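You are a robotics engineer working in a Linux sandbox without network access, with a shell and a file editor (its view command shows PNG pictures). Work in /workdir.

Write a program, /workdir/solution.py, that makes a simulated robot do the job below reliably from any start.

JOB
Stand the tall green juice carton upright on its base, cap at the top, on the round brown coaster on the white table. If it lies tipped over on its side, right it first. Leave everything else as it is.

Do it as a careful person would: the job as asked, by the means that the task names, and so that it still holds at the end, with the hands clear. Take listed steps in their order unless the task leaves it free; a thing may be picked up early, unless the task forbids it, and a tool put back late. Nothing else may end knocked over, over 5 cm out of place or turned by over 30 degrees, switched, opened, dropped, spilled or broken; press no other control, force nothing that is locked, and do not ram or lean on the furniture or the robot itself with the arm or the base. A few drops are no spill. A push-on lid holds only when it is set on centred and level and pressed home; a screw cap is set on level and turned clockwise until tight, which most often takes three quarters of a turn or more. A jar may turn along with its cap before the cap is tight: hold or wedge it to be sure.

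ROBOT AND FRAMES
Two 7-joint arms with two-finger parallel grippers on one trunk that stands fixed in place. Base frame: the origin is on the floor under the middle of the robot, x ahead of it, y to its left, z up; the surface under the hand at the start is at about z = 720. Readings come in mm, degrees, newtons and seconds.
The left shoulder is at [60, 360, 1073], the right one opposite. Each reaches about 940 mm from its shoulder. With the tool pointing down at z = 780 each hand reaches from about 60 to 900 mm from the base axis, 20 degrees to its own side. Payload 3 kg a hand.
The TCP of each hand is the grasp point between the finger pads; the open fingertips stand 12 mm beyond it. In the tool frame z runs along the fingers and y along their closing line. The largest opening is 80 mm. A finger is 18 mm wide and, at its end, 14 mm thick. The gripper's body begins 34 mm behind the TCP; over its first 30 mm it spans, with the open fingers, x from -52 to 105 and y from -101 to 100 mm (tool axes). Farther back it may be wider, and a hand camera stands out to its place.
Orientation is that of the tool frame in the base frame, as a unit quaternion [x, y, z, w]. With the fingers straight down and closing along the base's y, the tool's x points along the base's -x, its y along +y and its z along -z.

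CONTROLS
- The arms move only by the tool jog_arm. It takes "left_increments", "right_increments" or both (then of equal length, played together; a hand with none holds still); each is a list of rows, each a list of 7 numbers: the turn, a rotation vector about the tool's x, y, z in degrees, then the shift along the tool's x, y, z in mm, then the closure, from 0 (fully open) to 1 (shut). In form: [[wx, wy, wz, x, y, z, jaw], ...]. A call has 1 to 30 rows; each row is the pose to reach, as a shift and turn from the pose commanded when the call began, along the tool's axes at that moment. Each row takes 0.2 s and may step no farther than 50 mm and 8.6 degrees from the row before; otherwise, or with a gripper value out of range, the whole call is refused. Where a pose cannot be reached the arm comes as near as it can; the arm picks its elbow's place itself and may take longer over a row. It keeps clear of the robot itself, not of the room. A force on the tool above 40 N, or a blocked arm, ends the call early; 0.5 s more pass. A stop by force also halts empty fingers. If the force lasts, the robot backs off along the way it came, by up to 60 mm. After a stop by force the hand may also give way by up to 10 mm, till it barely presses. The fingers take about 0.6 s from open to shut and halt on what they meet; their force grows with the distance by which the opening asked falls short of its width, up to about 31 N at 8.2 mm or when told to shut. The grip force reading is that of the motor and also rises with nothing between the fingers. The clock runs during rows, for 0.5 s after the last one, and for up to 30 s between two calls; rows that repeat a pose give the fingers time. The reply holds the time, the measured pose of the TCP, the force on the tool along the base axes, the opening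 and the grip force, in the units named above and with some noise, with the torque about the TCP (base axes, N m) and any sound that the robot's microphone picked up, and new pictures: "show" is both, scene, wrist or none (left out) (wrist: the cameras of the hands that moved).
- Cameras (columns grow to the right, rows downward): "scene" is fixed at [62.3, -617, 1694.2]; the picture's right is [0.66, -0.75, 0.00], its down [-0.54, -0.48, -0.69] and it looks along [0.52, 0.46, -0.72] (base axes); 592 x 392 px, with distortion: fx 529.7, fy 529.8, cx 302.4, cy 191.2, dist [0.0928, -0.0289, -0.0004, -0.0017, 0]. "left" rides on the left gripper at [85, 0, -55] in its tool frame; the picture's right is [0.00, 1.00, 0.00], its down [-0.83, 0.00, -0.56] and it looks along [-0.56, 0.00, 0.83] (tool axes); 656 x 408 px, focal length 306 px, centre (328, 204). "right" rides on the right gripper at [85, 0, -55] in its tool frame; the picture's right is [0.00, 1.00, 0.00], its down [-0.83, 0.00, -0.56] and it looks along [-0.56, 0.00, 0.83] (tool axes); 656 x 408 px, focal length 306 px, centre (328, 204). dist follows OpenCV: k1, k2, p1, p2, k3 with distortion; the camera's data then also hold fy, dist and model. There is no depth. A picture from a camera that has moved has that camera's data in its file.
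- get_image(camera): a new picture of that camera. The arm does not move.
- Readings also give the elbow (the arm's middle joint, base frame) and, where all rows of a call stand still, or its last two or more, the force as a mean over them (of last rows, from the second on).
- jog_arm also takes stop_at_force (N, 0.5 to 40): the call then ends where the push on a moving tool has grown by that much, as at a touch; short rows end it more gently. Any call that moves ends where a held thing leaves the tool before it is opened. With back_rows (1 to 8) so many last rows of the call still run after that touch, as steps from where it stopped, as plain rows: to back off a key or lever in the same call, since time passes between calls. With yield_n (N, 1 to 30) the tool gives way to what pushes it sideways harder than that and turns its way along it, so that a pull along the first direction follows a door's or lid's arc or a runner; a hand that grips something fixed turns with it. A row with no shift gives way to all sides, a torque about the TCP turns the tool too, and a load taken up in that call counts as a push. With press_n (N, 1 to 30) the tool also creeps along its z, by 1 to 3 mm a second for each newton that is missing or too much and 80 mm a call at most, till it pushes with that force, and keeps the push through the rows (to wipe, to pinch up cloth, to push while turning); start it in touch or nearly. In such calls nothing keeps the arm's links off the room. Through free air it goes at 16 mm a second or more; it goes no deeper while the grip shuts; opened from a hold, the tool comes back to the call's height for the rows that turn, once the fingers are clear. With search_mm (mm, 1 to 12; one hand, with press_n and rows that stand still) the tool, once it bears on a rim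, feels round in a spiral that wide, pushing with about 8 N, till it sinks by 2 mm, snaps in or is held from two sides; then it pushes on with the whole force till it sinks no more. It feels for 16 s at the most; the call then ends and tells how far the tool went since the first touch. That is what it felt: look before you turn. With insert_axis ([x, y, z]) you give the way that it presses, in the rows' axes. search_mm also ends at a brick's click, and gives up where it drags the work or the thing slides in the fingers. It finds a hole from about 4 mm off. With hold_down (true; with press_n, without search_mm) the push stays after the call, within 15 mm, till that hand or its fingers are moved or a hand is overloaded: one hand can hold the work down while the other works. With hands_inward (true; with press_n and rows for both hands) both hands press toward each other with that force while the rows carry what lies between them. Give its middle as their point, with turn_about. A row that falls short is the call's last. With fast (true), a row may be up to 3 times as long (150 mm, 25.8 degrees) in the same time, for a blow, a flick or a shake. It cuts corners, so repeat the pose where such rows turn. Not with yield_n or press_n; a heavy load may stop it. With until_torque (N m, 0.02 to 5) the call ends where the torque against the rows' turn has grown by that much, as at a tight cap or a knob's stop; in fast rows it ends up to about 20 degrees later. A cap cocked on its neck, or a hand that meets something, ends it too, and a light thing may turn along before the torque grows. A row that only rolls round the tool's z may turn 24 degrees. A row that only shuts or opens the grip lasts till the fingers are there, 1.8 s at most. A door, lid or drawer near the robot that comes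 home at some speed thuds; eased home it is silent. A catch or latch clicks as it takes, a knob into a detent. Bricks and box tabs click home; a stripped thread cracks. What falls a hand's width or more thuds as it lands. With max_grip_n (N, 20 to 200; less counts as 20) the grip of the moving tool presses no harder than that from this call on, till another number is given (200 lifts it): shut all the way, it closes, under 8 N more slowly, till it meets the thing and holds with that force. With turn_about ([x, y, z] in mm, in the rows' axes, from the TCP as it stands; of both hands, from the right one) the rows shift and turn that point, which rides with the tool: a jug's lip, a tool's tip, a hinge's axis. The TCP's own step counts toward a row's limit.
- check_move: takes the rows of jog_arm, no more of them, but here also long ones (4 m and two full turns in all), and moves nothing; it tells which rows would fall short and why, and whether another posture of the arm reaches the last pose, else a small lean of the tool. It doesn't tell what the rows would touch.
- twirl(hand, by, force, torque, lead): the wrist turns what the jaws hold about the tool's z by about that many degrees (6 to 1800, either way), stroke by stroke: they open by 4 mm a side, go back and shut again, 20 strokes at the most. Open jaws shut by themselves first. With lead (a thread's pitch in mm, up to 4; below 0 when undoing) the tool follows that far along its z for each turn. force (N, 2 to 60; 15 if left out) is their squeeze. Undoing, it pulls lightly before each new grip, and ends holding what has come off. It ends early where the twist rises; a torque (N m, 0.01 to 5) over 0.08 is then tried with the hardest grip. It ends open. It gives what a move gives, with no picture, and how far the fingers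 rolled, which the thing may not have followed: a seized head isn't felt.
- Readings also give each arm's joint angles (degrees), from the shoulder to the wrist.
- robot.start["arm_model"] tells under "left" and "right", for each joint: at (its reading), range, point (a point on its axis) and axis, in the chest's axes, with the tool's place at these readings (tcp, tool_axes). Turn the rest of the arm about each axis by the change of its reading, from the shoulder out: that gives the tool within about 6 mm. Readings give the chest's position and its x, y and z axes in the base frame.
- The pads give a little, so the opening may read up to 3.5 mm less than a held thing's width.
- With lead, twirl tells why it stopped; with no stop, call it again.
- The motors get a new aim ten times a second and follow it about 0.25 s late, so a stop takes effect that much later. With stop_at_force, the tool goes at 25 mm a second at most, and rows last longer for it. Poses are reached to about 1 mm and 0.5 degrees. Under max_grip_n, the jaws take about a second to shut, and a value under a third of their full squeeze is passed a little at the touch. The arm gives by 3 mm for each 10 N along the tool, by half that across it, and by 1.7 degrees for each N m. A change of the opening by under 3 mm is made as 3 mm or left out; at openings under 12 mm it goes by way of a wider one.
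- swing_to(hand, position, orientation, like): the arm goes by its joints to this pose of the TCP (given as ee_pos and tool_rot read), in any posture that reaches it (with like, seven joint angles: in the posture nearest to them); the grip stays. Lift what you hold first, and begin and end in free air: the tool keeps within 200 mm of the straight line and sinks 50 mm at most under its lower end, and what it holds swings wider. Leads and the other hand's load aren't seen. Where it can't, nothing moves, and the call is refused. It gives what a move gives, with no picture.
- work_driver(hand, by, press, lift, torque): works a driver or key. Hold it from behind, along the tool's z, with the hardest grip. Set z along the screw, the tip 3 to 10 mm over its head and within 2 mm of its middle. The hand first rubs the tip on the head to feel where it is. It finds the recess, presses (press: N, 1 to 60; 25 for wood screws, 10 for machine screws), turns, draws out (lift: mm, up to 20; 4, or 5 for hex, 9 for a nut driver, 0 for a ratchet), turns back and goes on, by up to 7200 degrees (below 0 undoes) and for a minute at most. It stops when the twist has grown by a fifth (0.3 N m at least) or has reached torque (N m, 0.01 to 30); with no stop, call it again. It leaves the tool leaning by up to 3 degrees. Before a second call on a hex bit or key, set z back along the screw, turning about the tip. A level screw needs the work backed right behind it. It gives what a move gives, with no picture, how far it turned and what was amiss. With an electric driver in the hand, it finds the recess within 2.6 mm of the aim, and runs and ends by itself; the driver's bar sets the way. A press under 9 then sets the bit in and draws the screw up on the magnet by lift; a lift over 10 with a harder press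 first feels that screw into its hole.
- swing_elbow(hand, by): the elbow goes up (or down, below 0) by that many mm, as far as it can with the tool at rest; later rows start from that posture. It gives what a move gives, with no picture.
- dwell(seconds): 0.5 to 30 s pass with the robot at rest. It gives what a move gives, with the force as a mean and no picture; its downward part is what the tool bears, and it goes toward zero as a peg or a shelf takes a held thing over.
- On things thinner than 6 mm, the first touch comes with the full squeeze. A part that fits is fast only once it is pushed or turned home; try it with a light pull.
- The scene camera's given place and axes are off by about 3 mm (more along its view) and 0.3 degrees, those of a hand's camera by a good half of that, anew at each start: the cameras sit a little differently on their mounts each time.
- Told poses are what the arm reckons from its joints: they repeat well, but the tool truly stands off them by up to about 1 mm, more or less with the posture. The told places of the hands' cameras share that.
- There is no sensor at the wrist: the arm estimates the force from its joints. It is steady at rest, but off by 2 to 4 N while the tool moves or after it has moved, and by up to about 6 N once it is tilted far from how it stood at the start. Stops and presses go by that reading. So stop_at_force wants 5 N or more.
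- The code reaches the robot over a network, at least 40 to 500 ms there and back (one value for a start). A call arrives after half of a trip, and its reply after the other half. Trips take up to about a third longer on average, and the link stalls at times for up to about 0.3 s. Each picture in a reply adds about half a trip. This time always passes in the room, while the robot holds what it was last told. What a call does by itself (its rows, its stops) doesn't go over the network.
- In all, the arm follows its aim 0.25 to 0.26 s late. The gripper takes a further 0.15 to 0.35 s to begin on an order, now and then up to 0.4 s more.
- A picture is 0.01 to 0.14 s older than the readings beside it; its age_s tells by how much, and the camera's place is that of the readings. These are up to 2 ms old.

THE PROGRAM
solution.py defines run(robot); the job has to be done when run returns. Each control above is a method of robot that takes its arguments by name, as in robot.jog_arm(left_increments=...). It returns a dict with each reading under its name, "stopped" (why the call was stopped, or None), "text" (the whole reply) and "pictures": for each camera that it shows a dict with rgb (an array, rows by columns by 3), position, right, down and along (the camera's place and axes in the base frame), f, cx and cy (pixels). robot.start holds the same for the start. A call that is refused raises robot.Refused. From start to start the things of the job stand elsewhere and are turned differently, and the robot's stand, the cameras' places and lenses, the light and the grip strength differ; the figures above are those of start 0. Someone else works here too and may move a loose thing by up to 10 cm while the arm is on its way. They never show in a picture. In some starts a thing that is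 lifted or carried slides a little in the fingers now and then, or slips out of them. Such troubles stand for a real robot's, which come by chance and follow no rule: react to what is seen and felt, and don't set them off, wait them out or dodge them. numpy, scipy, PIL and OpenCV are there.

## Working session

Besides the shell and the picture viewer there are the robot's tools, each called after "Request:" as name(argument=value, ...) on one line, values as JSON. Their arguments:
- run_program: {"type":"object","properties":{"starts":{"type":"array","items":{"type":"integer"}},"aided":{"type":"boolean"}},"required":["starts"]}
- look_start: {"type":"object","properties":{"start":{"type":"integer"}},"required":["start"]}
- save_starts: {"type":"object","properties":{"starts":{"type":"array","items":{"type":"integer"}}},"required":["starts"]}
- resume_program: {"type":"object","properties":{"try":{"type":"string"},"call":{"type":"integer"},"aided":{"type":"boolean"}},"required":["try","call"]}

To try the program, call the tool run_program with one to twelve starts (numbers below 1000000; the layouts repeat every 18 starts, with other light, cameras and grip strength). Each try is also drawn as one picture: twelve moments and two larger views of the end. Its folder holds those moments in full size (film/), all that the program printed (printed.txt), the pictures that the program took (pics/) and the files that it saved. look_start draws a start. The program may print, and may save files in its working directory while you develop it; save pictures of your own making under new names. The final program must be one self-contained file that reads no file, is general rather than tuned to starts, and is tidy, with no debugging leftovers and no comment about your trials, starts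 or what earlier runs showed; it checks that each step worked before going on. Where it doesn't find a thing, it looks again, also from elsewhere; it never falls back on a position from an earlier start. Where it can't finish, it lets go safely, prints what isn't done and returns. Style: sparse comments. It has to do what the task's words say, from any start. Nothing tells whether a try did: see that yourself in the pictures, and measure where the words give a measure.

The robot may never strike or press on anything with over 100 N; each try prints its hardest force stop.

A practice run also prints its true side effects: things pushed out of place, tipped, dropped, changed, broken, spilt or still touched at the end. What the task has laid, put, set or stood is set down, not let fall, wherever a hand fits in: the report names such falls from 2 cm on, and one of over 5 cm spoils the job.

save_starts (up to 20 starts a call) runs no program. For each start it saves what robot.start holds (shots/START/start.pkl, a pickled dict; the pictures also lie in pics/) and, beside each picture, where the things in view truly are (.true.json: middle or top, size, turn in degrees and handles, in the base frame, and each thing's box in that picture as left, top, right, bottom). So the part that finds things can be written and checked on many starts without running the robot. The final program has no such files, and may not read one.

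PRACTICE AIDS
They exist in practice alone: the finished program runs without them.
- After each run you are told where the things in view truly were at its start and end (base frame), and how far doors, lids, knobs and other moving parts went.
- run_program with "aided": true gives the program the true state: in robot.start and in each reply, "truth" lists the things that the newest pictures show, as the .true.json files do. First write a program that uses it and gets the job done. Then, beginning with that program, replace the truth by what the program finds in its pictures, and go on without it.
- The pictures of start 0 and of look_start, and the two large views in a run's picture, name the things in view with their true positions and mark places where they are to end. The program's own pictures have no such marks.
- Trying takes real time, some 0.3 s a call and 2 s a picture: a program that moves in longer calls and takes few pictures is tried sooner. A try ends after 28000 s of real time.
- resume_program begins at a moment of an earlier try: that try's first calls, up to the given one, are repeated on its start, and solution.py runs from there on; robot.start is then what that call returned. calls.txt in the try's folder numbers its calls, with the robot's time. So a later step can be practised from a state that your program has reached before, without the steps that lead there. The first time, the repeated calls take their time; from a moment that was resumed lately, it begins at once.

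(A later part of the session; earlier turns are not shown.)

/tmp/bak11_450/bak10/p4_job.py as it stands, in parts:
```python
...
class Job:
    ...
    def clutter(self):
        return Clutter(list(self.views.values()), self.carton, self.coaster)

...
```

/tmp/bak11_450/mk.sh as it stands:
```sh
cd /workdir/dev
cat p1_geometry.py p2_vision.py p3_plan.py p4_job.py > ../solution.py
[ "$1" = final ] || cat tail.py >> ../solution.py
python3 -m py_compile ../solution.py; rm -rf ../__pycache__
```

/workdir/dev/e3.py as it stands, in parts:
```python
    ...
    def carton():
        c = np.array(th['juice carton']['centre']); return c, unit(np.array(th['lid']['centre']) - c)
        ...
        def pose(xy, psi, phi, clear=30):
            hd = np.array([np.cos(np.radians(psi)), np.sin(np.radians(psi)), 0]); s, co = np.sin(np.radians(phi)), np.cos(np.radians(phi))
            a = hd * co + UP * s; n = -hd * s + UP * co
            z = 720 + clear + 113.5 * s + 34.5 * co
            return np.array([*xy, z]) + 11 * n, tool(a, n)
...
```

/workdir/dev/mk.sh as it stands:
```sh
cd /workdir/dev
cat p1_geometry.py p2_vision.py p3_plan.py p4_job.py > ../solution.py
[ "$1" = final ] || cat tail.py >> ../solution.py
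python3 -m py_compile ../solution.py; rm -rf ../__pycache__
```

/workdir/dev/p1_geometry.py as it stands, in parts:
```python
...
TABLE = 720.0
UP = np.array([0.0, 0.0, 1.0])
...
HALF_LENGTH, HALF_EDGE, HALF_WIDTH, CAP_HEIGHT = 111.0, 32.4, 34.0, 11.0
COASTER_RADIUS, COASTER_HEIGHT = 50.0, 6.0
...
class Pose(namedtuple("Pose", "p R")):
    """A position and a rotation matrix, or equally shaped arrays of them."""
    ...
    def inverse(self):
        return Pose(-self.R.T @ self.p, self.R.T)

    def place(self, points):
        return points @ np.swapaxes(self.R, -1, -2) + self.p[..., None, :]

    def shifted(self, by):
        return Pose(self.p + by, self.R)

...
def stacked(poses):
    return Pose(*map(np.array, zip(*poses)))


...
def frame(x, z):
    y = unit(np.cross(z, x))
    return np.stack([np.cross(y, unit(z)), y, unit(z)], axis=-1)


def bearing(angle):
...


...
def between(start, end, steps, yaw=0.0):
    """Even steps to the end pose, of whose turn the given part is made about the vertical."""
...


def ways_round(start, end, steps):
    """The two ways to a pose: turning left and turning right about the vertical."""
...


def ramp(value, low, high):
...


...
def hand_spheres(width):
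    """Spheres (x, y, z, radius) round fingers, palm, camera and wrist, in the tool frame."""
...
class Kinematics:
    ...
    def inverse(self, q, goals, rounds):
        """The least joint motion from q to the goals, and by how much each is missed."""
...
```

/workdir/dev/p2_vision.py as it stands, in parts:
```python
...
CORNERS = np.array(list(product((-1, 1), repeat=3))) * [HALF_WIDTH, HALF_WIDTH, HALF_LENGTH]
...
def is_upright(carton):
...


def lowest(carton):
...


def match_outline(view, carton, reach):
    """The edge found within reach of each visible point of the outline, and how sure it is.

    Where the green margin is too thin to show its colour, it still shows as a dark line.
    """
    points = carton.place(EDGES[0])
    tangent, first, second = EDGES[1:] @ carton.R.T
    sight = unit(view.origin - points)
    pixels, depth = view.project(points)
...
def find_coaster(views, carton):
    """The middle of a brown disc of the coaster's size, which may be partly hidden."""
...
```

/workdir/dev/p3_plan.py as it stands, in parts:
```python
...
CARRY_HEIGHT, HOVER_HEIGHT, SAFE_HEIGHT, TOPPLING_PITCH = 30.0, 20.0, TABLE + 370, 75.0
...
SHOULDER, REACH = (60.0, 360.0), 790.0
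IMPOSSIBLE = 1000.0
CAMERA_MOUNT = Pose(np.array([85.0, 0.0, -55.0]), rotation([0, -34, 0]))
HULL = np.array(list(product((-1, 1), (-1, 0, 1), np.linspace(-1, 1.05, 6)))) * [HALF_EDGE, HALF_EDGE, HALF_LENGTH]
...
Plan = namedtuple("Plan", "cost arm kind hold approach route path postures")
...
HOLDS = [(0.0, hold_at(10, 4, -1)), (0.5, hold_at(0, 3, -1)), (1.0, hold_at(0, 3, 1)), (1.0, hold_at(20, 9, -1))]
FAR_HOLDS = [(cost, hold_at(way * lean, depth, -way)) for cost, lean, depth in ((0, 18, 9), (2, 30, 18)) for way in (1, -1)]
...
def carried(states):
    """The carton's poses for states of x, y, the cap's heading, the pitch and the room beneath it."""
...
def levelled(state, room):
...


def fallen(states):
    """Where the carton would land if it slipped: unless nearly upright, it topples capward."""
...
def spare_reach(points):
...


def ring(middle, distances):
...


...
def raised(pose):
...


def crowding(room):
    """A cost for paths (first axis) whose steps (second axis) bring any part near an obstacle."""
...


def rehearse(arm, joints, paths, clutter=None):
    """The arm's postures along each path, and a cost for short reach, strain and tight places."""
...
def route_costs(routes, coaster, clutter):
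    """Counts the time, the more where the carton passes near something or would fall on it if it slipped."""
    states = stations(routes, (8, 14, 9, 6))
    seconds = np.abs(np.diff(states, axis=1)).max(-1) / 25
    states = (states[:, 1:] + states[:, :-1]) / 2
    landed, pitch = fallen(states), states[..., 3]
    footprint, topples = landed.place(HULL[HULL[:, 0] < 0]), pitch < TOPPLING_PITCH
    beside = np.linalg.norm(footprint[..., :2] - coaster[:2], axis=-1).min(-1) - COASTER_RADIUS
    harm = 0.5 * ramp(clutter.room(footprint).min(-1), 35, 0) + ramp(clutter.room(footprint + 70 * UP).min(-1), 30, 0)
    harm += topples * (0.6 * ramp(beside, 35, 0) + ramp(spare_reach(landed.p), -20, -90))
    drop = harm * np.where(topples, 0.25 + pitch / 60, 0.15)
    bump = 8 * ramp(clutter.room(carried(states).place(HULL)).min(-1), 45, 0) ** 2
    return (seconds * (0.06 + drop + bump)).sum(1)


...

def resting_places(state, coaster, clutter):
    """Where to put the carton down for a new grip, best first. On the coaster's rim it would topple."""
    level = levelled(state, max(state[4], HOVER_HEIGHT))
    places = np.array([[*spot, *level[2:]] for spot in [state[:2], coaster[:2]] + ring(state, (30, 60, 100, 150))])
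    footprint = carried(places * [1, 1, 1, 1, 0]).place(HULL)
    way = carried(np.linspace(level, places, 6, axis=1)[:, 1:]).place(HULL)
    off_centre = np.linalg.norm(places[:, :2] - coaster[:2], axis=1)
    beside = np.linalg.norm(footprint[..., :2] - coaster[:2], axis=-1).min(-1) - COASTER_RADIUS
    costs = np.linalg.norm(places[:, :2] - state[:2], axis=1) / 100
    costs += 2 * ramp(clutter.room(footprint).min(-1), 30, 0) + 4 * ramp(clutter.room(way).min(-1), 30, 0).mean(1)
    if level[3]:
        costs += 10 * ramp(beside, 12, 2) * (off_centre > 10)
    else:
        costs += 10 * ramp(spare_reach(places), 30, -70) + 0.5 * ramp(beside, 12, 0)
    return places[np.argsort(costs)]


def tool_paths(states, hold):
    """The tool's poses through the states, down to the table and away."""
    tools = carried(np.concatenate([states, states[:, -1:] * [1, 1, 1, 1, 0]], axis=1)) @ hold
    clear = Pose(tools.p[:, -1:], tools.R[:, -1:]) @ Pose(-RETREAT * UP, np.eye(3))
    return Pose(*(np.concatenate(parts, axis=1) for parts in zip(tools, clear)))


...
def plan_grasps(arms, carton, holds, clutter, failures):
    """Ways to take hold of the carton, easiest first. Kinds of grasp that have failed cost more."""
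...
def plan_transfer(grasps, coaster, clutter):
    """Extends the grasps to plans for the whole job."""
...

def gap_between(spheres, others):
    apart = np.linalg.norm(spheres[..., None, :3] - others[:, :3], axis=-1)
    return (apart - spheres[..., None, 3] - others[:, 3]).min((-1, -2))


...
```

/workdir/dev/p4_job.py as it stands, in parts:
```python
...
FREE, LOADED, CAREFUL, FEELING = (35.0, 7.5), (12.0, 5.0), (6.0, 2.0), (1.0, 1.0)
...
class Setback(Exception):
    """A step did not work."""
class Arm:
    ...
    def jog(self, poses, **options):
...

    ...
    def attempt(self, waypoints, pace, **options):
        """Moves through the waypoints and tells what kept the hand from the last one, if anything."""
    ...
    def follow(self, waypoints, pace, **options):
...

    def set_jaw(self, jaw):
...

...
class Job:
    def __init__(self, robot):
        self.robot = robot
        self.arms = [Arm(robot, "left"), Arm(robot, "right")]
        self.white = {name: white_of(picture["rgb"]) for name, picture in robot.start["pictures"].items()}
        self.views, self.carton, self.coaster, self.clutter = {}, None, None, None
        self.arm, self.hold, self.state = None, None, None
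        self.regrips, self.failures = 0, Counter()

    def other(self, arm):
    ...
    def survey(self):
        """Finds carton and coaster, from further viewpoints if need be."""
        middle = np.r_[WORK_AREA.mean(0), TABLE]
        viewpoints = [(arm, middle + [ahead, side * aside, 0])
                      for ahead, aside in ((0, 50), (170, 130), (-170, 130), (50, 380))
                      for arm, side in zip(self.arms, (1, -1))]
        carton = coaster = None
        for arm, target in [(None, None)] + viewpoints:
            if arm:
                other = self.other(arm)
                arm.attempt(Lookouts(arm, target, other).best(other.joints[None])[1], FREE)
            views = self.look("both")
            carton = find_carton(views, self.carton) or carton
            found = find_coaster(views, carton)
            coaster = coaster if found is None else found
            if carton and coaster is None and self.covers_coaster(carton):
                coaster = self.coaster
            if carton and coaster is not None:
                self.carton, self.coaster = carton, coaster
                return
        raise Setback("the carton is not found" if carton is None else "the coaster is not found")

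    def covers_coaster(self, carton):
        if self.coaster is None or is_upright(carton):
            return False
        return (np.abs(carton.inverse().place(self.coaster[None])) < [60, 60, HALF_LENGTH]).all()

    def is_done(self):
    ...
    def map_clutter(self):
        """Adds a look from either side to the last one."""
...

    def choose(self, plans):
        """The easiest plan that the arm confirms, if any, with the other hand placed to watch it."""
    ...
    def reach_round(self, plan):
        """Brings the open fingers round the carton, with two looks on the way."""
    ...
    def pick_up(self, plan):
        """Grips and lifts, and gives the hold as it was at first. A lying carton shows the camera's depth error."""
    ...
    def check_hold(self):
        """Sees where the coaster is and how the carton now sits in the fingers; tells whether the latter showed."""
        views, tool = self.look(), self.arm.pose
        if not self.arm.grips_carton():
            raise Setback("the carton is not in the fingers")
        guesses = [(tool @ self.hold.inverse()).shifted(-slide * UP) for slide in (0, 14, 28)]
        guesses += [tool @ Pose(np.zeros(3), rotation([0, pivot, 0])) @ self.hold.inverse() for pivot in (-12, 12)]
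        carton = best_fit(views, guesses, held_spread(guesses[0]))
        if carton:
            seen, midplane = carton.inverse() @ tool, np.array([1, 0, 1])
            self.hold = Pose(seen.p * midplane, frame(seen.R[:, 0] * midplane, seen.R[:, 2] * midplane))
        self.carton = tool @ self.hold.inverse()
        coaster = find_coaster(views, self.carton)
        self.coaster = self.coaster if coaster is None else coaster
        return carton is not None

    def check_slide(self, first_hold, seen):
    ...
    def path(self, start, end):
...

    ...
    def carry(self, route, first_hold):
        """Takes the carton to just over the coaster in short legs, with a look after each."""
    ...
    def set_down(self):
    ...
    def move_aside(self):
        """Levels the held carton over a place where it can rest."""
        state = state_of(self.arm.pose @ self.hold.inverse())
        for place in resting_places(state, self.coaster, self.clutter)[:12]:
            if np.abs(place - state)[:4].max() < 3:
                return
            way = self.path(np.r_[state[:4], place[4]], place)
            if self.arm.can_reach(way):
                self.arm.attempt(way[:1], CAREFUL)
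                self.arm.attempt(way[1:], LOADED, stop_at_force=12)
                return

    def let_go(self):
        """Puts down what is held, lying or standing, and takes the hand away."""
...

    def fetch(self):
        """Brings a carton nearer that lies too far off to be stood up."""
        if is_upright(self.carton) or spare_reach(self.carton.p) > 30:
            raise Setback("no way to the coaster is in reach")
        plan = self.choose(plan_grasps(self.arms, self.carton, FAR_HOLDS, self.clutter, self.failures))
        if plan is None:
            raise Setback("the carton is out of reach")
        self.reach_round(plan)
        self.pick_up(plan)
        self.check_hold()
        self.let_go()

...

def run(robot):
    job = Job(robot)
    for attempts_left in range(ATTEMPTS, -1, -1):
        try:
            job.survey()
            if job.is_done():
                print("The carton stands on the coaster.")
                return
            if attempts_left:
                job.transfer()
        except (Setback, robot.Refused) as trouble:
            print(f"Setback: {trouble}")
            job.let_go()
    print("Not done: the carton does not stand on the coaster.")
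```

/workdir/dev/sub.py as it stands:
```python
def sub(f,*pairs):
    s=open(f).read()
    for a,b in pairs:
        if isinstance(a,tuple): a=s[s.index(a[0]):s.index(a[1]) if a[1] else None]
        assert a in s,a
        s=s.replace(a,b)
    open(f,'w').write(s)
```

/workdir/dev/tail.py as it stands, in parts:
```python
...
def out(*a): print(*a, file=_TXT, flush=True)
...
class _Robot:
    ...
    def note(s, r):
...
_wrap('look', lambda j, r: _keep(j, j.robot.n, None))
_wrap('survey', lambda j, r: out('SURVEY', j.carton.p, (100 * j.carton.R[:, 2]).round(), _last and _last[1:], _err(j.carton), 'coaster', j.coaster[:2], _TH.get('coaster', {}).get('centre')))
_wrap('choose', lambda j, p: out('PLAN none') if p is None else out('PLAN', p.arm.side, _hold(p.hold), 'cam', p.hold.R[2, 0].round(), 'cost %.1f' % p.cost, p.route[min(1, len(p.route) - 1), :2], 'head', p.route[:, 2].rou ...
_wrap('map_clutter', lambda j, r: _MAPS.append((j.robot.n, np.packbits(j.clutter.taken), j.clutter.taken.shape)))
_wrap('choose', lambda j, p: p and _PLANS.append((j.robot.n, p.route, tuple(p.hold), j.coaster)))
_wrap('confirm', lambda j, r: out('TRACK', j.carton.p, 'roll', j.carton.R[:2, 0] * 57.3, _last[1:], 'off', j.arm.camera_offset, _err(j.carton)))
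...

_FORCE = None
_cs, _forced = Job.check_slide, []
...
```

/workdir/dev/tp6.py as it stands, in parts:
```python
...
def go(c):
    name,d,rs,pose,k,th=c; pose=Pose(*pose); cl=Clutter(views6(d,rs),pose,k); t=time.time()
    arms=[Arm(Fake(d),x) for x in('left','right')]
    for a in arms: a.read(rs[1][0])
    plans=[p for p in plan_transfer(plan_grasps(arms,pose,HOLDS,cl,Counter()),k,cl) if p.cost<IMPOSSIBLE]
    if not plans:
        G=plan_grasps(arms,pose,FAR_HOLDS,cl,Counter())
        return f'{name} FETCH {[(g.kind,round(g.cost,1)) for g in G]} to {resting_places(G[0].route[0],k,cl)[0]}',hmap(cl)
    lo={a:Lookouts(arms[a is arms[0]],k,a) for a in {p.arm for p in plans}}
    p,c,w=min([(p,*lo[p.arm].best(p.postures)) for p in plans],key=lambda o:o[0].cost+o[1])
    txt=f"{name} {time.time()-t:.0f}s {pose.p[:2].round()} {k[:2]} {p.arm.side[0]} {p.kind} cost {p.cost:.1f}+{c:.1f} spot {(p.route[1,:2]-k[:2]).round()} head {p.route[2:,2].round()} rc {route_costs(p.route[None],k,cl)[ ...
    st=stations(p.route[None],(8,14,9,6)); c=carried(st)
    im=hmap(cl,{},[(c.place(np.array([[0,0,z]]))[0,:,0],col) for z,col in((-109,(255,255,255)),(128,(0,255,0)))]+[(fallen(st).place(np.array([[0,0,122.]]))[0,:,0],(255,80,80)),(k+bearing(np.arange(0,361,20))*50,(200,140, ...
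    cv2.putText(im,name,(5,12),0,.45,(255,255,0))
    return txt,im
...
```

```bash
cd /workdir; for f in runs/00[789]*/printed.txt runs/01*/printed.txt; do s=$(grep Setback $f | cut -c10-48 | sort | uniq -c | tr -s ' \n' ' '); [ -n "$s" ] && echo "$(echo $f | cut -d/ -f2): $s"; done | cut -c1-170; grep -h "left the tool" runs/00[789]*/txt.txt runs/01[012]*/txt.txt | cut -c1-130 | head; grep -c . /dev/null; grep -B3 -A4 "left the tool" runs/009_start30/txt.txt | sed 's/ ERR.*//' | cut -c1-150 | head -30
```

```text
007_start6:  1 stopped in row 5 (right hand): the held 
008_start1:  3 the carton has shifted in the fingers 
008_start16:  2 stopped in row 5 (left hand): the held 1 stopped in row 8 (left hand): the held 2 the carton has shifted in the fingers 
008_start3:  1 stopped in row 9 (right hand): the held 2 the carton has shifted in the fingers 
009_start30:  1 stopped in row 4 (right hand): the held 1 stopped in row 5 (left hand): the held 1 stopped in row 5 (right hand): the held 1 the carton has shifted in the
009_start32:  1 stopped in row 9 (right hand): the held 1 the carton has shifted in the fingers 9 the carton is not where it was 
009_start35:  1 the carton is not where it was 
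010_start13:  1 the carton has shifted in the fingers 
011_start1:  1 forced for practice 1 the carton has slid in the fingers 
011_start12:  1 forced for practice 1 the carton is not in the fingers 
011_start16:  1 forced for practice 1 stopped in row 25 (left hand): the forc 1 the carton has slid in the fingers 
011_start2:  1 forced for practice 2 the carton has slid in the fingers 1 the carton is not in the fingers 
011_start30:  1 forced for practice 1 stopped in row 5 (right hand): the held 
011_start8:  1 forced for practice 1 stopped in row 5 (right hand): the forc 1 the carton is not in the fingers 
012_start14:  13 the carton or the coaster is out of rea 1 the right hand fell short 
012_start5:  1 the carton has slid in the fingers 
013_start14:  1 stopped in row 5 (left hand): the held 1 the carton is not in the fingers 
  #15 t34 r jog_a9 [622. -89. 802.] q [ 23  35   2 113  16  29 101] w 56.6 F [3.9, 0.2, -0.9] stopped in row 5 (right hand): the h
  #38 t94 l jog_a9 [613. -94. 798.] q [ 37  53   6  77 -16  57 -40] w 44.9 F [2.3, -0.7, 1.7] stopped in row 8 (left hand): the he
  #39 t95 l jog_a4 [609. -95. 801.] q [ 37  53   6  77 -16  57 -41] w 12.5 F [-1.6, 0.5, 2.4] stopped in row 1 (left hand): the he
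  #55 t136 l jog_a5 [619. -90. 800.] q [ 36  53   6  78 -18  55 -43] w 38.2 F [-4.8, 3.1, 5.4] stopped in row 5 (left hand): the h
  #56 t137 l jog_a4 [619. -91. 801.] q [ 36  53   7  78 -18  55 -44] w 9.0 F [-0.9, 0.0, 2.8] stopped in row 1 (left hand): the he
  #91 t222 l jog_a5 [631. -89. 792.] q [ 36  56   7  72 -18  59 -42] w 60.1 F [-1.4, 0.1, 0.8] stopped in row 5 (left hand): the h
  #92 t224 l jog_a4 [631. -92. 800.] q [ 35  56   7  72 -17  59 -42] w 12.1 F [-0.8, -0.3, 1.0] stopped in row 4 (left hand): the 
  #78 t175 r jog_a9 [ 679. -149.  800.] q [ 15  40   3 104  13  35  83] w 38.5 F [-0.8, -0.1, 6.5] stopped in row 9 (right hand): 
  #12 t33 r jog_a5 [ 764. -127.  802.] q [10 52  7 84 22 39 87] w 0.0 F [0.7, -1.2, -0.1] stopped in row 5 (right hand): the held 
  #61 t137 l jog_a5 [617. -90. 802.] q [ 34  53   9  78 -18  56 -40] w 30.2 F [-0.6, 2.1, 7.0] stopped in row 5 (left hand): the h
0
  #10 t29 r jog_a4 [ 762. -127.  764.] q [10 56  7 81 22 38 87] w 66.2 F [1.9, -0.1, 3.1] 
HOLD [ 762. -117.  -91.    0.   30.] d14.3 s9.5 lean19.8 (34, 0) True [ 666. -112.]
  !! MOVED coaster [664.0, -114.0, 723.0] [597.0, -69.0, 723.0]
  #12 t33 r jog_a5 [ 764. -127.  802.] q [10 52  7 84 22 39 87] w 0.0 F [0.7, -1.2, -0.1] stopped in row 5 (right hand): the held thing left the tool;
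  #13 t35 r jog_a4 [ 763. -127.  802.] q [10 52  7 84 22 39 87] w 0.0 F [-0.6, -1.8, 2.2] 
  #14 t37 r jog_a8 [ 759. -160.  889.] q [ 8 40  6 89 22 46 87] w 0.0 F [0.7, -1.8, -0.6] 
  #15 t38 r jog_a3 [ 757. -175.  989.] q [ 7 32  5 88 21 55 89] w 0.0 F [0.3, -2.0, -0.5] 
  #16 t40 r jog_a4 [ 757. -175.  989.] q [ 7 32  5 88 21 55 89] w 79.8 F [-0.3, -2.0, -0.1] 
--
  #59 t134 l jog_a5 [654. -93. 789.] q [ 34  63   9  61 -17  65 -44] w 65.7 F [0.9, 0.1, -10.6] 
HOLD [655. -82. -91.   0.  30.] d6.9 s11.9 lean9.8 (31, 5) True [568. -68.]
  !! MOVED coaster [568.0, -70.0, 723.0] [540.0, -77.0, 723.0]
  #61 t137 l jog_a5 [617. -90. 802.] q [ 34  53   9  78 -18  56 -40] w 30.2 F [-0.6, 2.1, 7.0] stopped in row 5 (left hand): the held thing left the t
  #62 t139 l jog_a4 [616. -90. 801.] q [ 34  53   9  78 -18  56 -40] w 0.0 F [-1.7, -0.2, 4.4] 
  #63 t141 l jog_a8 [ 613. -105.  893.] q [ 34  46  11  76 -17  65 -41] w 0.0 F [-1.6, -0.5, -0.6] 
  #64 t142 l jog_a3 [ 613. -112.  995.] q [ 35  41  12  69 -16  77 -43] w 0.0 F [-0.9, 0.7, -0.2] 
  #65 t145 l jog_a4 [ 613. -111.  995.] q [ 35  41  12  69 -16  77 -43] w 79.2 F [-0.8, -0.2, -0.9] 
--
  #88 t204 r jog_a8 [586. -54. 849.] q [-20  40  47 118  -9  31 -78] w 65.7 F [1.2, -0.4, -10.3] 
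HOLD [585. -53. 104.  30.  30.] d12.3 s6.3 lean7.3 (29, 8) True [544. -74.]
  !! MOVED coaster [540.0, -77.0, 723.0] [421.0, -146.0, 723.0]
  #90 t207 r jog_a9 [586. -56. 861.] q [-28  44  54 119  -4  30 -84] w 14.3 F [1.9, 0.7, -1.2] stopped in row 4 (right hand): the held thing left the 
  #91 t208 r jog_a4 [586. -55. 861.] q [-28  44  54 119  -4  30 -84] w 0.0 F [2.6, 0.2, -0.7] 
  #92 t210 r jog_a8 [ 598. -105.  941.] q [-42  36  64 120   0  40 -87] w 0.0 F [2.4, -0.3, -0.6] 
  #93 t212 r jog_a3 [ 603. -126. 1035.] q [-52  29  75 116   6  52 -88] w 0.0 F [2.3, 0.2, -0.8] 
  #94 t214 r jog_a4 [ 603. -125. 1035.] q [-52  29  75 116   6  52 -88] w 79.9 F [2.2, -0.3, -1.1] 
```

```bash
cd /workdir/dev; python3 - <<'E'
from sub import sub
sub('p2_vision.py',
("""def match_outline(view""","""def gap_to(carton, points):
    local = ((points - carton.p)[..., None, :] @ carton.R)[..., 0, :]
    return np.linalg.norm(np.maximum(np.abs(local) - CORNERS[-1], 0), axis=-1)


def match_outline(view"""))
sub('p3_plan.py',
("""    beside = np.linalg.norm(footprint[..., :2] - coaster[:2], axis=-1).min(-1) - COASTER_RADIUS
    harm""","""    harm"""),
("0.6 * ramp(beside, 35, 0) + ramp(","1.3 * ramp(gap_to(landed, coaster) - COASTER_RADIUS, 25, 0) + ramp("),
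(("def resting_places(","def tool_paths("),'''def resting_places(state, coaster, proper, clutter):
    """Where to put the carton down for a new grip, best first: within reach, and off the coaster or fully on it."""
    level = levelled(state, max(state[4], HOVER_HEIGHT))
    places = np.array([[*spot, *level[2:]] for spot in [state[:2], coaster[:2]] + ring(state, (30, 60, 90, 120, 150))])
    resting, way = fallen(places), carried(np.linspace(level, places, 6, axis=1)[:, 1:])
    beside = np.minimum(gap_to(resting, coaster), gap_to(resting, proper)) - COASTER_RADIUS
    costs = np.linalg.norm(places[:, :2] - state[:2], axis=1) / 100
    costs += 2 * ramp(clutter.room(resting.place(HULL)).min(-1), 30, 0)
    costs += 4 * ramp(clutter.room(way.place(HULL)).min(-1), 30, 0).mean(1)
    if level[3]:
        centred = np.linalg.norm(places[:, :2] - coaster[:2], axis=1) < 10
        costs += 10 * ramp(beside, 12, 2) * ~(centred & (np.linalg.norm(coaster - proper) < PUSH_LIMIT))
    else:
        costs += 4 * ramp(beside, 15, 0) + 10 * ramp(spare_reach(places), 30, -70)
    return places[np.argsort(costs)]


'''),
("""def gap_between(""",'''def plan_slides(arms, coaster, proper, carton, clutter):
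    """Ways to slide the coaster under the fingertips to its proper place, or as near as the carton allows."""
    spots = np.array([[*spot, coaster[2]] for spot in [proper[:2]] + ring(proper, (10, 20, 30))])
    room = gap_to(carton, np.linspace(coaster, spots, 6)[1:]).min(0) - COASTER_RADIUS
    costs = np.linalg.norm(spots - proper, axis=1) / 20 + 2 * ramp(room, 20, 0) + IMPOSSIBLE * (room < 0)
    plans = []
    for arm, angle in product(arms, range(0, 360, 30)):
        start, end = (Pose(place + 25 * UP, frame(bearing(angle), -UP)) for place in (coaster, spots[costs.argmin()]))
        low = between(raised(start), start, 4) + between(start, end, 3)
        ways = [[raised(arm.pose)] + way + low for way in ways_round(raised(arm.pose), raised(start), 9)]
        postures, efforts = rehearse(arm, arm.joints, stacked(map(stacked, ways)), clutter)
        spheres = arm.kinematics.spheres(postures, 40.0)
        gaps = gap_to(carton, spheres[..., :3]) - spheres[..., 3]
        efforts += costs.min() + crowding(gaps) + IMPOSSIBLE * (gaps.min((1, 2)) < 8)
        plans += [Plan(effort, arm, None, None, way[:-3], None, way[-3:], joints)
                  for way, joints, effort in zip(ways, postures, efforts)]
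    return plans


def gap_between('''),
("IMPOSSIBLE = 1000.0","PUSH_LIMIT, IMPOSSIBLE = 38.0, 1000.0"),
)
sub('p4_job.py',
("""        self.regrips, self.failures = 0, Counter()
""","""        self.regrips, self.slides, self.failures = 0, 0, Counter()
        self.pushed = np.zeros(3)
"""),
("""                self.carton, self.coaster = carton, coaster
                return
""","""                return self.note(carton, coaster)
"""),
("""    def covers_coaster(self, carton):
        if self.coaster is None or is_upright(carton):
            return False
        return (np.abs(carton.inverse().place(self.coaster[None])) < [60, 60, HALF_LENGTH]).all()
""","""    def note(self, carton, coaster):
        \"\"\"Takes a sighting, and sums up those moves of the coaster that the carton has caused.\"\"\"
        if self.coaster is not None and lowest(carton) < TABLE + 12:
            if min(gap_to(pose, self.coaster) for pose in (self.carton, carton)) < COASTER_RADIUS + 6:
                self.pushed += coaster - self.coaster
        self.carton, self.coaster = carton, coaster

    def covers_coaster(self, carton):
        return self.coaster is not None and not is_upright(carton) and gap_to(carton, self.coaster) < 25
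"""),
("""        self.carton = tool @ self.hold.inverse()
        coaster = find_coaster(views, self.carton)
        self.coaster = self.coaster if coaster is None else coaster
        return carton is not None
""","""        held = tool @ self.hold.inverse()
        coaster = find_coaster(views, held)
        self.note(held, self.coaster if coaster is None else coaster)
        return carton is not None
"""),
("resting_places(state, self.coaster, self.clutter)","resting_places(state, self.coaster, self.coaster - self.pushed, self.clutter)"),
(("    def fetch(self):","def run(robot)"),'''    def shift_carton(self):
        """Puts the carton down nearer, or out of the coaster's way."""
        holds = HOLDS if is_upright(self.carton) else HOLDS[:3] + FAR_HOLDS
        plan = self.choose(plan_grasps(self.arms, self.carton, holds, self.clutter, self.failures))
        if plan is None:
            raise Setback("the carton is out of reach")
        self.reach_round(plan)
        self.pick_up(plan)
        self.check_hold()
        self.let_go()

    def restore_coaster(self):
        """Slides the coaster back after the carton has pushed it away."""
        proper = self.coaster - self.pushed
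        self.slides += 1
        plan = self.choose(plan_slides(self.arms, self.coaster, proper, self.carton, self.clutter))
        if plan is None:
            return self.shift_carton()
        arm = self.arm = plan.arm
        arm.set_jaw(0.5)
        arm.follow(plan.approach[:-1], FREE)
        arm.follow(plan.approach[-1:], LOADED, stop_at_force=12)
        arm.attempt([arm.pose.shifted(-22 * UP)], FEELING, stop_at_force=6)
        arm.attempt([arm.pose.shifted((plan.path[-1].p - arm.pose.p) * [1, 1, 0])], CAREFUL, press_n=7)
        self.let_go()
        self.survey()
        self.pushed = self.coaster - proper

    def transfer(self):
        grasps = plan_grasps(self.arms, self.carton, HOLDS, self.clutter, self.failures)
        plan = self.choose(plan_transfer(grasps, self.coaster, self.clutter))
        if plan:
            self.reach_round(plan)
            self.carry(plan.route, self.pick_up(plan))
            self.set_down()
        elif spare_reach(self.carton.p) < 30 and not is_upright(self.carton):
            self.shift_carton()
        else:
            raise Setback("no way to the coaster is in reach")

    def advance(self):
        self.map_clutter()
        if np.linalg.norm(self.pushed) > PUSH_LIMIT and self.slides < 4:
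            self.restore_coaster()
        else:
            self.transfer()


'''),
("""                print("The carton stands on the coaster.")
""","""                print("The carton stands on the coaster.")
                if np.linalg.norm(job.pushed) > 50:
                    print("Not done: the coaster is not back in its place.")
"""),
("                job.transfer()","                job.advance()"),
)
sub('tail.py',
("out('PLAN none') if p is None else","out('PLAN none') if p is None else out('SLIDE', p.arm.side, 'cost %.1f' % p.cost, p.path[-1].p) if p.hold is None else"),
("lambda j, p: p and _PLANS","lambda j, p: p and p.hold and _PLANS"),
("'coaster', j.coaster[:2], _TH","'pushed', j.pushed[:2], 'coaster', j.coaster[:2], _TH"),
("_FORCE = None","""_PUSHED = (18, -68, 0)
_ji = Job.__init__
def _init(j, r):
    _ji(j, r)
    if _PUSHED: j.pushed += _PUSHED
Job.__init__ = _init
_FORCE = None"""))
E
sed -i 's/resting_places(G\[0\].route\[0\],k,cl)/resting_places(G[0].route[0],k,k,cl)/' tp6.py; python3 tp6.py | cut -c1-170; sh mk.sh; cd ..; grep -n "" runs/013_start14/calls.txt | sed -n '98,102p'
```

```text
12_1:4 11s [ 812. -121.] [ 722. -200.] r (1, 0, 2) cost 9.8+1.6 spot [95. 55.] head [-90. -30. -30.] rc 7.6 q6 39 q5 91 q4 49
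12_12:4 10s [ 760. -122.] [ 664. -116.] r (1, 0, 2) cost 9.5+0.7 spot [96. -6.] head [-90. -15. -15.] rc 6.3 q6 31 q5 107 q4 74
12_14:4 10s [ 761. -118.] [ 672. -178.] r (1, 0, 2) cost 9.3+1.0 spot [95. 55.] head [-90. -15. -15.] rc 5.9 q6 27 q5 113 q4 72
12_14:48 FETCH [((1, 0, 1), np.float64(0.0)), ((1, 0, 3), np.float64(2.1))] to [726.8 -42.   15.1   0.   30. ]
12_14:81 FETCH [((1, 0, 1), np.float64(12.5)), ((1, 0, 3), np.float64(14.6))] to [726.9 -42.   15.    0.   30. ]
12_17:4 10s [ 762. -121.] [608. -36.] r (1, 0, 2) cost 3.6+0.3 spot [154. -85.] head [-54. -30. -30.] rc 1.3 q6 36 q5 79 q4 73
12_2:4 11s [ 709. -118.] [570. -44.] r (1, 0, 2) cost 8.8+0.0 spot [139. -80.] head [-90.  -0.  -0.] rc 5.9 q6 24 q5 135 q4 90
12_5:4 11s [760. -70.] [638.  -4.] r (1, 0, 2) cost 7.0+0.3 spot [139. -80.] head [-90. -30. -30.] rc 4.8 q6 49 q5 83 q4 58
12_5:29 11s [760. -72.] [638.  -4.] r (1, 0, 2) cost 6.8+0.0 spot [139. -80.] head [-90.  -0.  -0.] rc 3.2 q6 18 q5 125 q4 61
12_8:4 8s [759. -71.] [550. -70.] r (1, 0, 2) cost 6.1+0.5 spot [209.  -1.] head [-91.  -1.  -1.] rc 2.8 q6 29 q5 128 q4 66
12_9:4 5s [ 769. -177.] [ 724. -208.] r (1, 0, 2) cost 8.8+1.7 spot [110.   0.] head [-90. -30. -30.] rc 7.3 q6 35 q5 91 q4 49
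98:98 225.9 s jog_arm
99:99 229.4 s jog_arm
100:100 230.2 s jog_arm
101:101 234.0 s jog_arm
102:102 236.8 s jog_arm
```

```bash
cd /workdir/dev; python3 - <<'E'
from sub import sub
sub('p3_plan.py',
("def resting_places(state, coaster, proper, clutter):","def resting_places(state, hold, coaster, proper, clutter):"),
("""    resting, way = fallen(places), carried(np.linspace(level, places, 6, axis=1)[:, 1:])
""","""    resting, hand = fallen(places), hand_spheres(80.0)
    way = carried(np.concatenate([np.linspace(level, places, 5, axis=1)[:, 1:], places[:, None] * [1, 1, 1, 1, 0]], axis=1))
"""),
("""    if level[3]:
""","""    costs += crowding(clutter.room((way @ hold).place(hand[:, :3])) - hand[:, 3])
    if level[3]:
"""))
sub('p4_job.py',("resting_places(state, self.coaster,","resting_places(state, self.hold, self.coaster,"))
E
sed -i 's/resting_places(G\[0\].route\[0\],k,k,cl)\[0\]/resting_places(G[0].route[0],G[0].hold,k,k,cl)[:3,:2].round().tolist()/' tp6.py; python3 tp6.py | grep FETCH | cut -c1-190; sh mk.sh
```

```text
12_14:48 FETCH [((1, 0, 1), np.float64(0.0)), ((1, 0, 3), np.float64(2.1))] to [[737.0, -117.0], [707.0, -117.0], [767.0, -117.0]]
12_14:81 FETCH [((1, 0, 1), np.float64(12.5)), ((1, 0, 3), np.float64(14.6))] to [[857.0, -87.0], [857.0, -117.0], [909.0, -87.0]]
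```

Request:
resume_program(try="013_start14", call=100, aided=true)

```text
start 14: the program ran to its end; ended at 376 s after 62 calls; force stops 0; side effects: table coaster was pushed out of place; picture: runs/014_start14/film.png
truly, at the start (base frame, mm): juice carton middle [760.0, -125.0, 754.0], turned 98.0 degrees; coaster middle [671.0, -180.0, 723.0], turned 93.0 degrees; tumbler middle [760.0, 65.0, 766.0], turned -90.0 degrees; near loop of the green cup middle [892.0, 131.0, 793.0], turned to 0.0 degrees (shut 0.0, open 160.0); lid middle [760.0, -239.0, 754.0], turned 98.0 degrees; short bendy straw middle [770.0, -334.0, 723.0], turned 6.0 degrees; short bendy straw middle [770.0, -312.0, 723.0], turned 3.0 degrees; short bendy straw middle [770.0, -290.0, 723.0], turned 0.0 degrees
truly, at the end (base frame, mm): juice carton middle [663.0, -128.0, 842.0], turned 31.0 degrees; coaster middle [661.0, -127.0, 723.0], turned 94.0 degrees; lid middle [663.0, -128.0, 957.0], turned 31.0 degrees; short bendy straw middle [770.0, -297.0, 723.0], turned -1.0 degrees; short bendy straw middle [770.0, -314.0, 723.0], turned 5.0 degrees; short bendy straw middle [770.0, -334.0, 723.0], turned 6.0 degrees; tumbler middle [760.0, 65.0, 766.0], turned -90.0 degrees; tumbler middle [1030.0, -384.0, 766.0], turned -90.0 degrees; teaspoon middle [900.0, -514.0, 727.0], turned -10.0 degrees; tumbler middle [1035.0, -484.0, 766.0], turned -90.0 degrees; green straw cup middle [934.0, 99.0, 772.0], turned -90.0 degrees; near loop of the green cup middle [892.0, 131.0, 793.0], turned to 0.0 degrees (shut 0.0, open 160.0)
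truly, parts that move: near loop of the green cup turns from 0 (shut) to 160 (open) degrees: 0 at the start, 0 to 0 on the way, 0 at the end; far loop of the green cup turns from 0 (shut) to 160 (open) degrees: 0 at the start, 0 to 0 on the way, 0 at the end
The carton stands on the coaster.
```

```bash
cd /workdir; grep -v "^  #.*check: every" runs/014_start14/txt.txt | sed 's/ true.*//; s/q \[[^]]*\] //' | cut -c1-175 | head -44
```

```text
SURVEY [ 657.8 -303.4  754.5] [96. 26.  1.] (91, 40)  pushed [ 18. -68.] coaster [ 674. -178.] [672.0, -180.0, 723.0]
  #2 t237 l jog_a10 [ 606.  -21. 1108.] w 79.9 0.0 F [-2.2, 0.3, -1.1] 
  #3 t240 r jog_a11 [ 606. -462. 1108.] w 79.7 0.0 F [-1.6, 0.3, -0.9] 
SURVEY [ 658.9 -301.3  755.9] [96. 28.  1.] (94, 32) ERR [ 2.2  1.2 -1.9] 1.4
  #5 t246 l jog_a8 [ 626.   84. 1120.] w 79.9 0.0 F [-2.1, 0.8, 0.6] 
SLIDE right cost 0.0 [ 654. -110.  751.]
  #7 t250 r jog_a4 [ 607. -462. 1108.] w 39.8 0.1 F [-1.1, -0.1, -0.4] 
  #8 t256 r jog_a27 [ 672. -177.  838.] w 39.8 0.0 F [-1.5, -0.6, 0.5] 
  #9 t260 r jog_a8 [ 672. -178.  750.] w 39.8 0.0 F [-1.3, 0.3, 0.1] 
  #10 t264 r jog_a22 [ 672. -179.  738.] w 39.8 0.1 F [-1.1, 0.2, 0.7] stopped in row 16 (right hand): the force on the tool changed by as much as was asked; the
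  !! MOVED coaster [673.0, -180.0, 723.0] [662.0, -128.0, 723.0]
  #11 t267 r jog_a12 [ 654. -110.  738.] w 39.6 0.2 F [0.0, -4.9, 8.3] 
  #12 t269 r jog_a4 [ 654. -110.  738.] w 39.6 0.1 F [0.2, -4.6, 8.5] 
  #13 t271 r jog_a8 [ 654. -110.  831.] w 39.8 0.1 F [-0.2, 0.1, -2.2] 
  #14 t272 r jog_a3 [ 654. -109.  934.] w 39.8 0.2 F [-0.5, -1.3, 0.1] 
  #15 t274 r jog_a4 [ 654. -110.  934.] w 79.7 0.0 F [-0.5, -1.4, 0.6] 
  #16 t278 r jog_a15 [ 419. -359. 1089.] w 79.7 0.1 F [-1.7, -0.3, -1.1] 
SURVEY [ 657.9 -302.2  755.8] [96. 27.  3.] (98, 34) ERR [ 1.2  0.3 -2.1] 0.1
SURVEY [ 657.8 -301.5  756. ] [96. 28.  5.] (101, 31) ERR [ 1.1  1.  -1.8] 1.2
  #19 t285 l jog_a10 [ 601.    6. 1108.] w 79.9 0.1 F [-1.7, -0.1, -1.8] 
  #20 t287 r jog_a10 [ 601. -434. 1108.] w 79.7 0.0 F [-1.1, -1.7, -1.3] 
SURVEY [ 658.3 -301.6  756.9] [96. 27.  3.] (95, 27) ERR [ 1.6  0.9 -1. ] 0.5
  #22 t297 l jog_a8 [ 557.   55. 1111.] w 79.9 0.0 F [-2.0, -0.9, -2.0] 
PLAN right d9.0 s11.0 lean20.0 cam -1.0 cost 16.1 [ 566.7 -181. ] head [ 16.  16.  79. 121. 121.]
  #24 t300 r jog_a9 [ 663. -299.  905.] w 79.7 0.0 F [-0.8, -0.3, -0.7] 
TRACK [ 656.7 -300.9  758.7] roll [-1.8 -1. ] (89, 16) off [0.  0.6 0. ] ERR [-0.1  1.6  0.9] 0.7
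  #26 t305 r jog_a7 [ 666. -298.  823.] w 79.7 0.2 F [1.1, 0.1, -0.6] 
TRACK [ 656.6 -300.7  759.2] roll [-1.8 -1. ] (22, 2) off [0.  0.6 0. ] ERR [-0.1  1.8  1.3] 0.5
  #28 t309 r jog_a11 [ 667. -298.  768.] w 79.7 0.1 F [-1.1, -0.9, -0.5] 
  #29 t311 r jog_a4 [ 667. -298.  769.] w 65.8 20.3 F [-1.5, -1.5, 0.7] 
HOLD [ 657. -301.   16.    0.   30.] d11.2 s10.6 lean19.8 (50, 9) True [ 662. -126.] ERR [ 0.6  1.2 -0.2] 0.3
  #31 t314 r jog_a5 [ 666. -298.  798.] w 65.8 19.7 F [-0.5, -0.3, -10.1] 
HOLD [ 657. -301.   16.    0.   30.] d11.3 s10.1 lean19.0 (51, 20) True [ 662. -126.] ERR [ 1.3  1.2 -0.3] 0.9
  #33 t320 r jog_a9 [ 622. -238.  796.] w 65.8 19.7 F [-0.4, -1.4, -10.2] 
HOLD [ 612. -241.   16.    0.   30.] d11.2 s10.2 lean19.4 (49, 23) True [ 662. -126.] ERR [ 1.1  1.3 -0.6] 0.3
  #35 t325 r jog_a8 [ 577. -178.  795.] w 65.8 19.8 F [0.0, 1.2, -10.2] 
HOLD [ 567. -181.   16.    0.   30.] d10.3 s10.0 lean19.7 (44, 17) True [ 662. -126.] ERR [1.5 0.5 0.5] 0.6
  #37 t330 r jog_a17 [ 569. -170.  795.] w 65.8 20.5 F [-1.0, 0.6, -8.2] 
HOLD [ 567. -181.   79.    0.   30.] d10.4 s10.2 lean19.0 (28, 4) True [ 662. -126.] ERR [-0.3  1.7  0.7] 0.9
  #39 t333 r jog_a9 [ 568. -171.  797.] w 65.7 19.4 F [-0.2, -0.8, -7.6] stopped in row 3 (right hand): the force on the tool changed by as much as was asked; the 
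HOLD [ 567. -181.   79.    0.   30.] d15.9 s10.8 lean20.4 (29, 2) True [ 662. -126.] ERR [0.1 1.6 0.8] 0.5
  #41 t337 r jog_a9 [ 567. -180.  854.] w 65.7 19.6 F [-1.2, -1.9, -9.5] 
HOLD [ 567. -181.   93.   30.   30.] d17.2 s16.3 lean19.7 (32, 3) True [ 662. -126.] ERR [-0.7 -2.9 -2.4] 1.0
  #43 t341 r jog_a9 [ 569. -187.  885.] w 65.7 20.0 F [-1.8, 0.1, -8.5] 
```

```bash
cd /workdir/dev; python3 - <<'E'
from sub import sub
sub('p4_job.py',
("""        arm.attempt([arm.pose.shifted((plan.path[-1].p - arm.pose.p) * [1, 1, 0])], CAREFUL, press_n=7)
""","""        end = arm.pose.shifted((plan.path[-1].p - arm.pose.p) * [1, 1, 0])
        arm.jog([arm.pose] * 8 + between(arm.pose, end, 22), press_n=7)
"""))
sub('tail.py',("_PUSHED = (18, -68, 0)","_PUSHED = None"))
E
sh mk.sh
```

```text
(no output)
```

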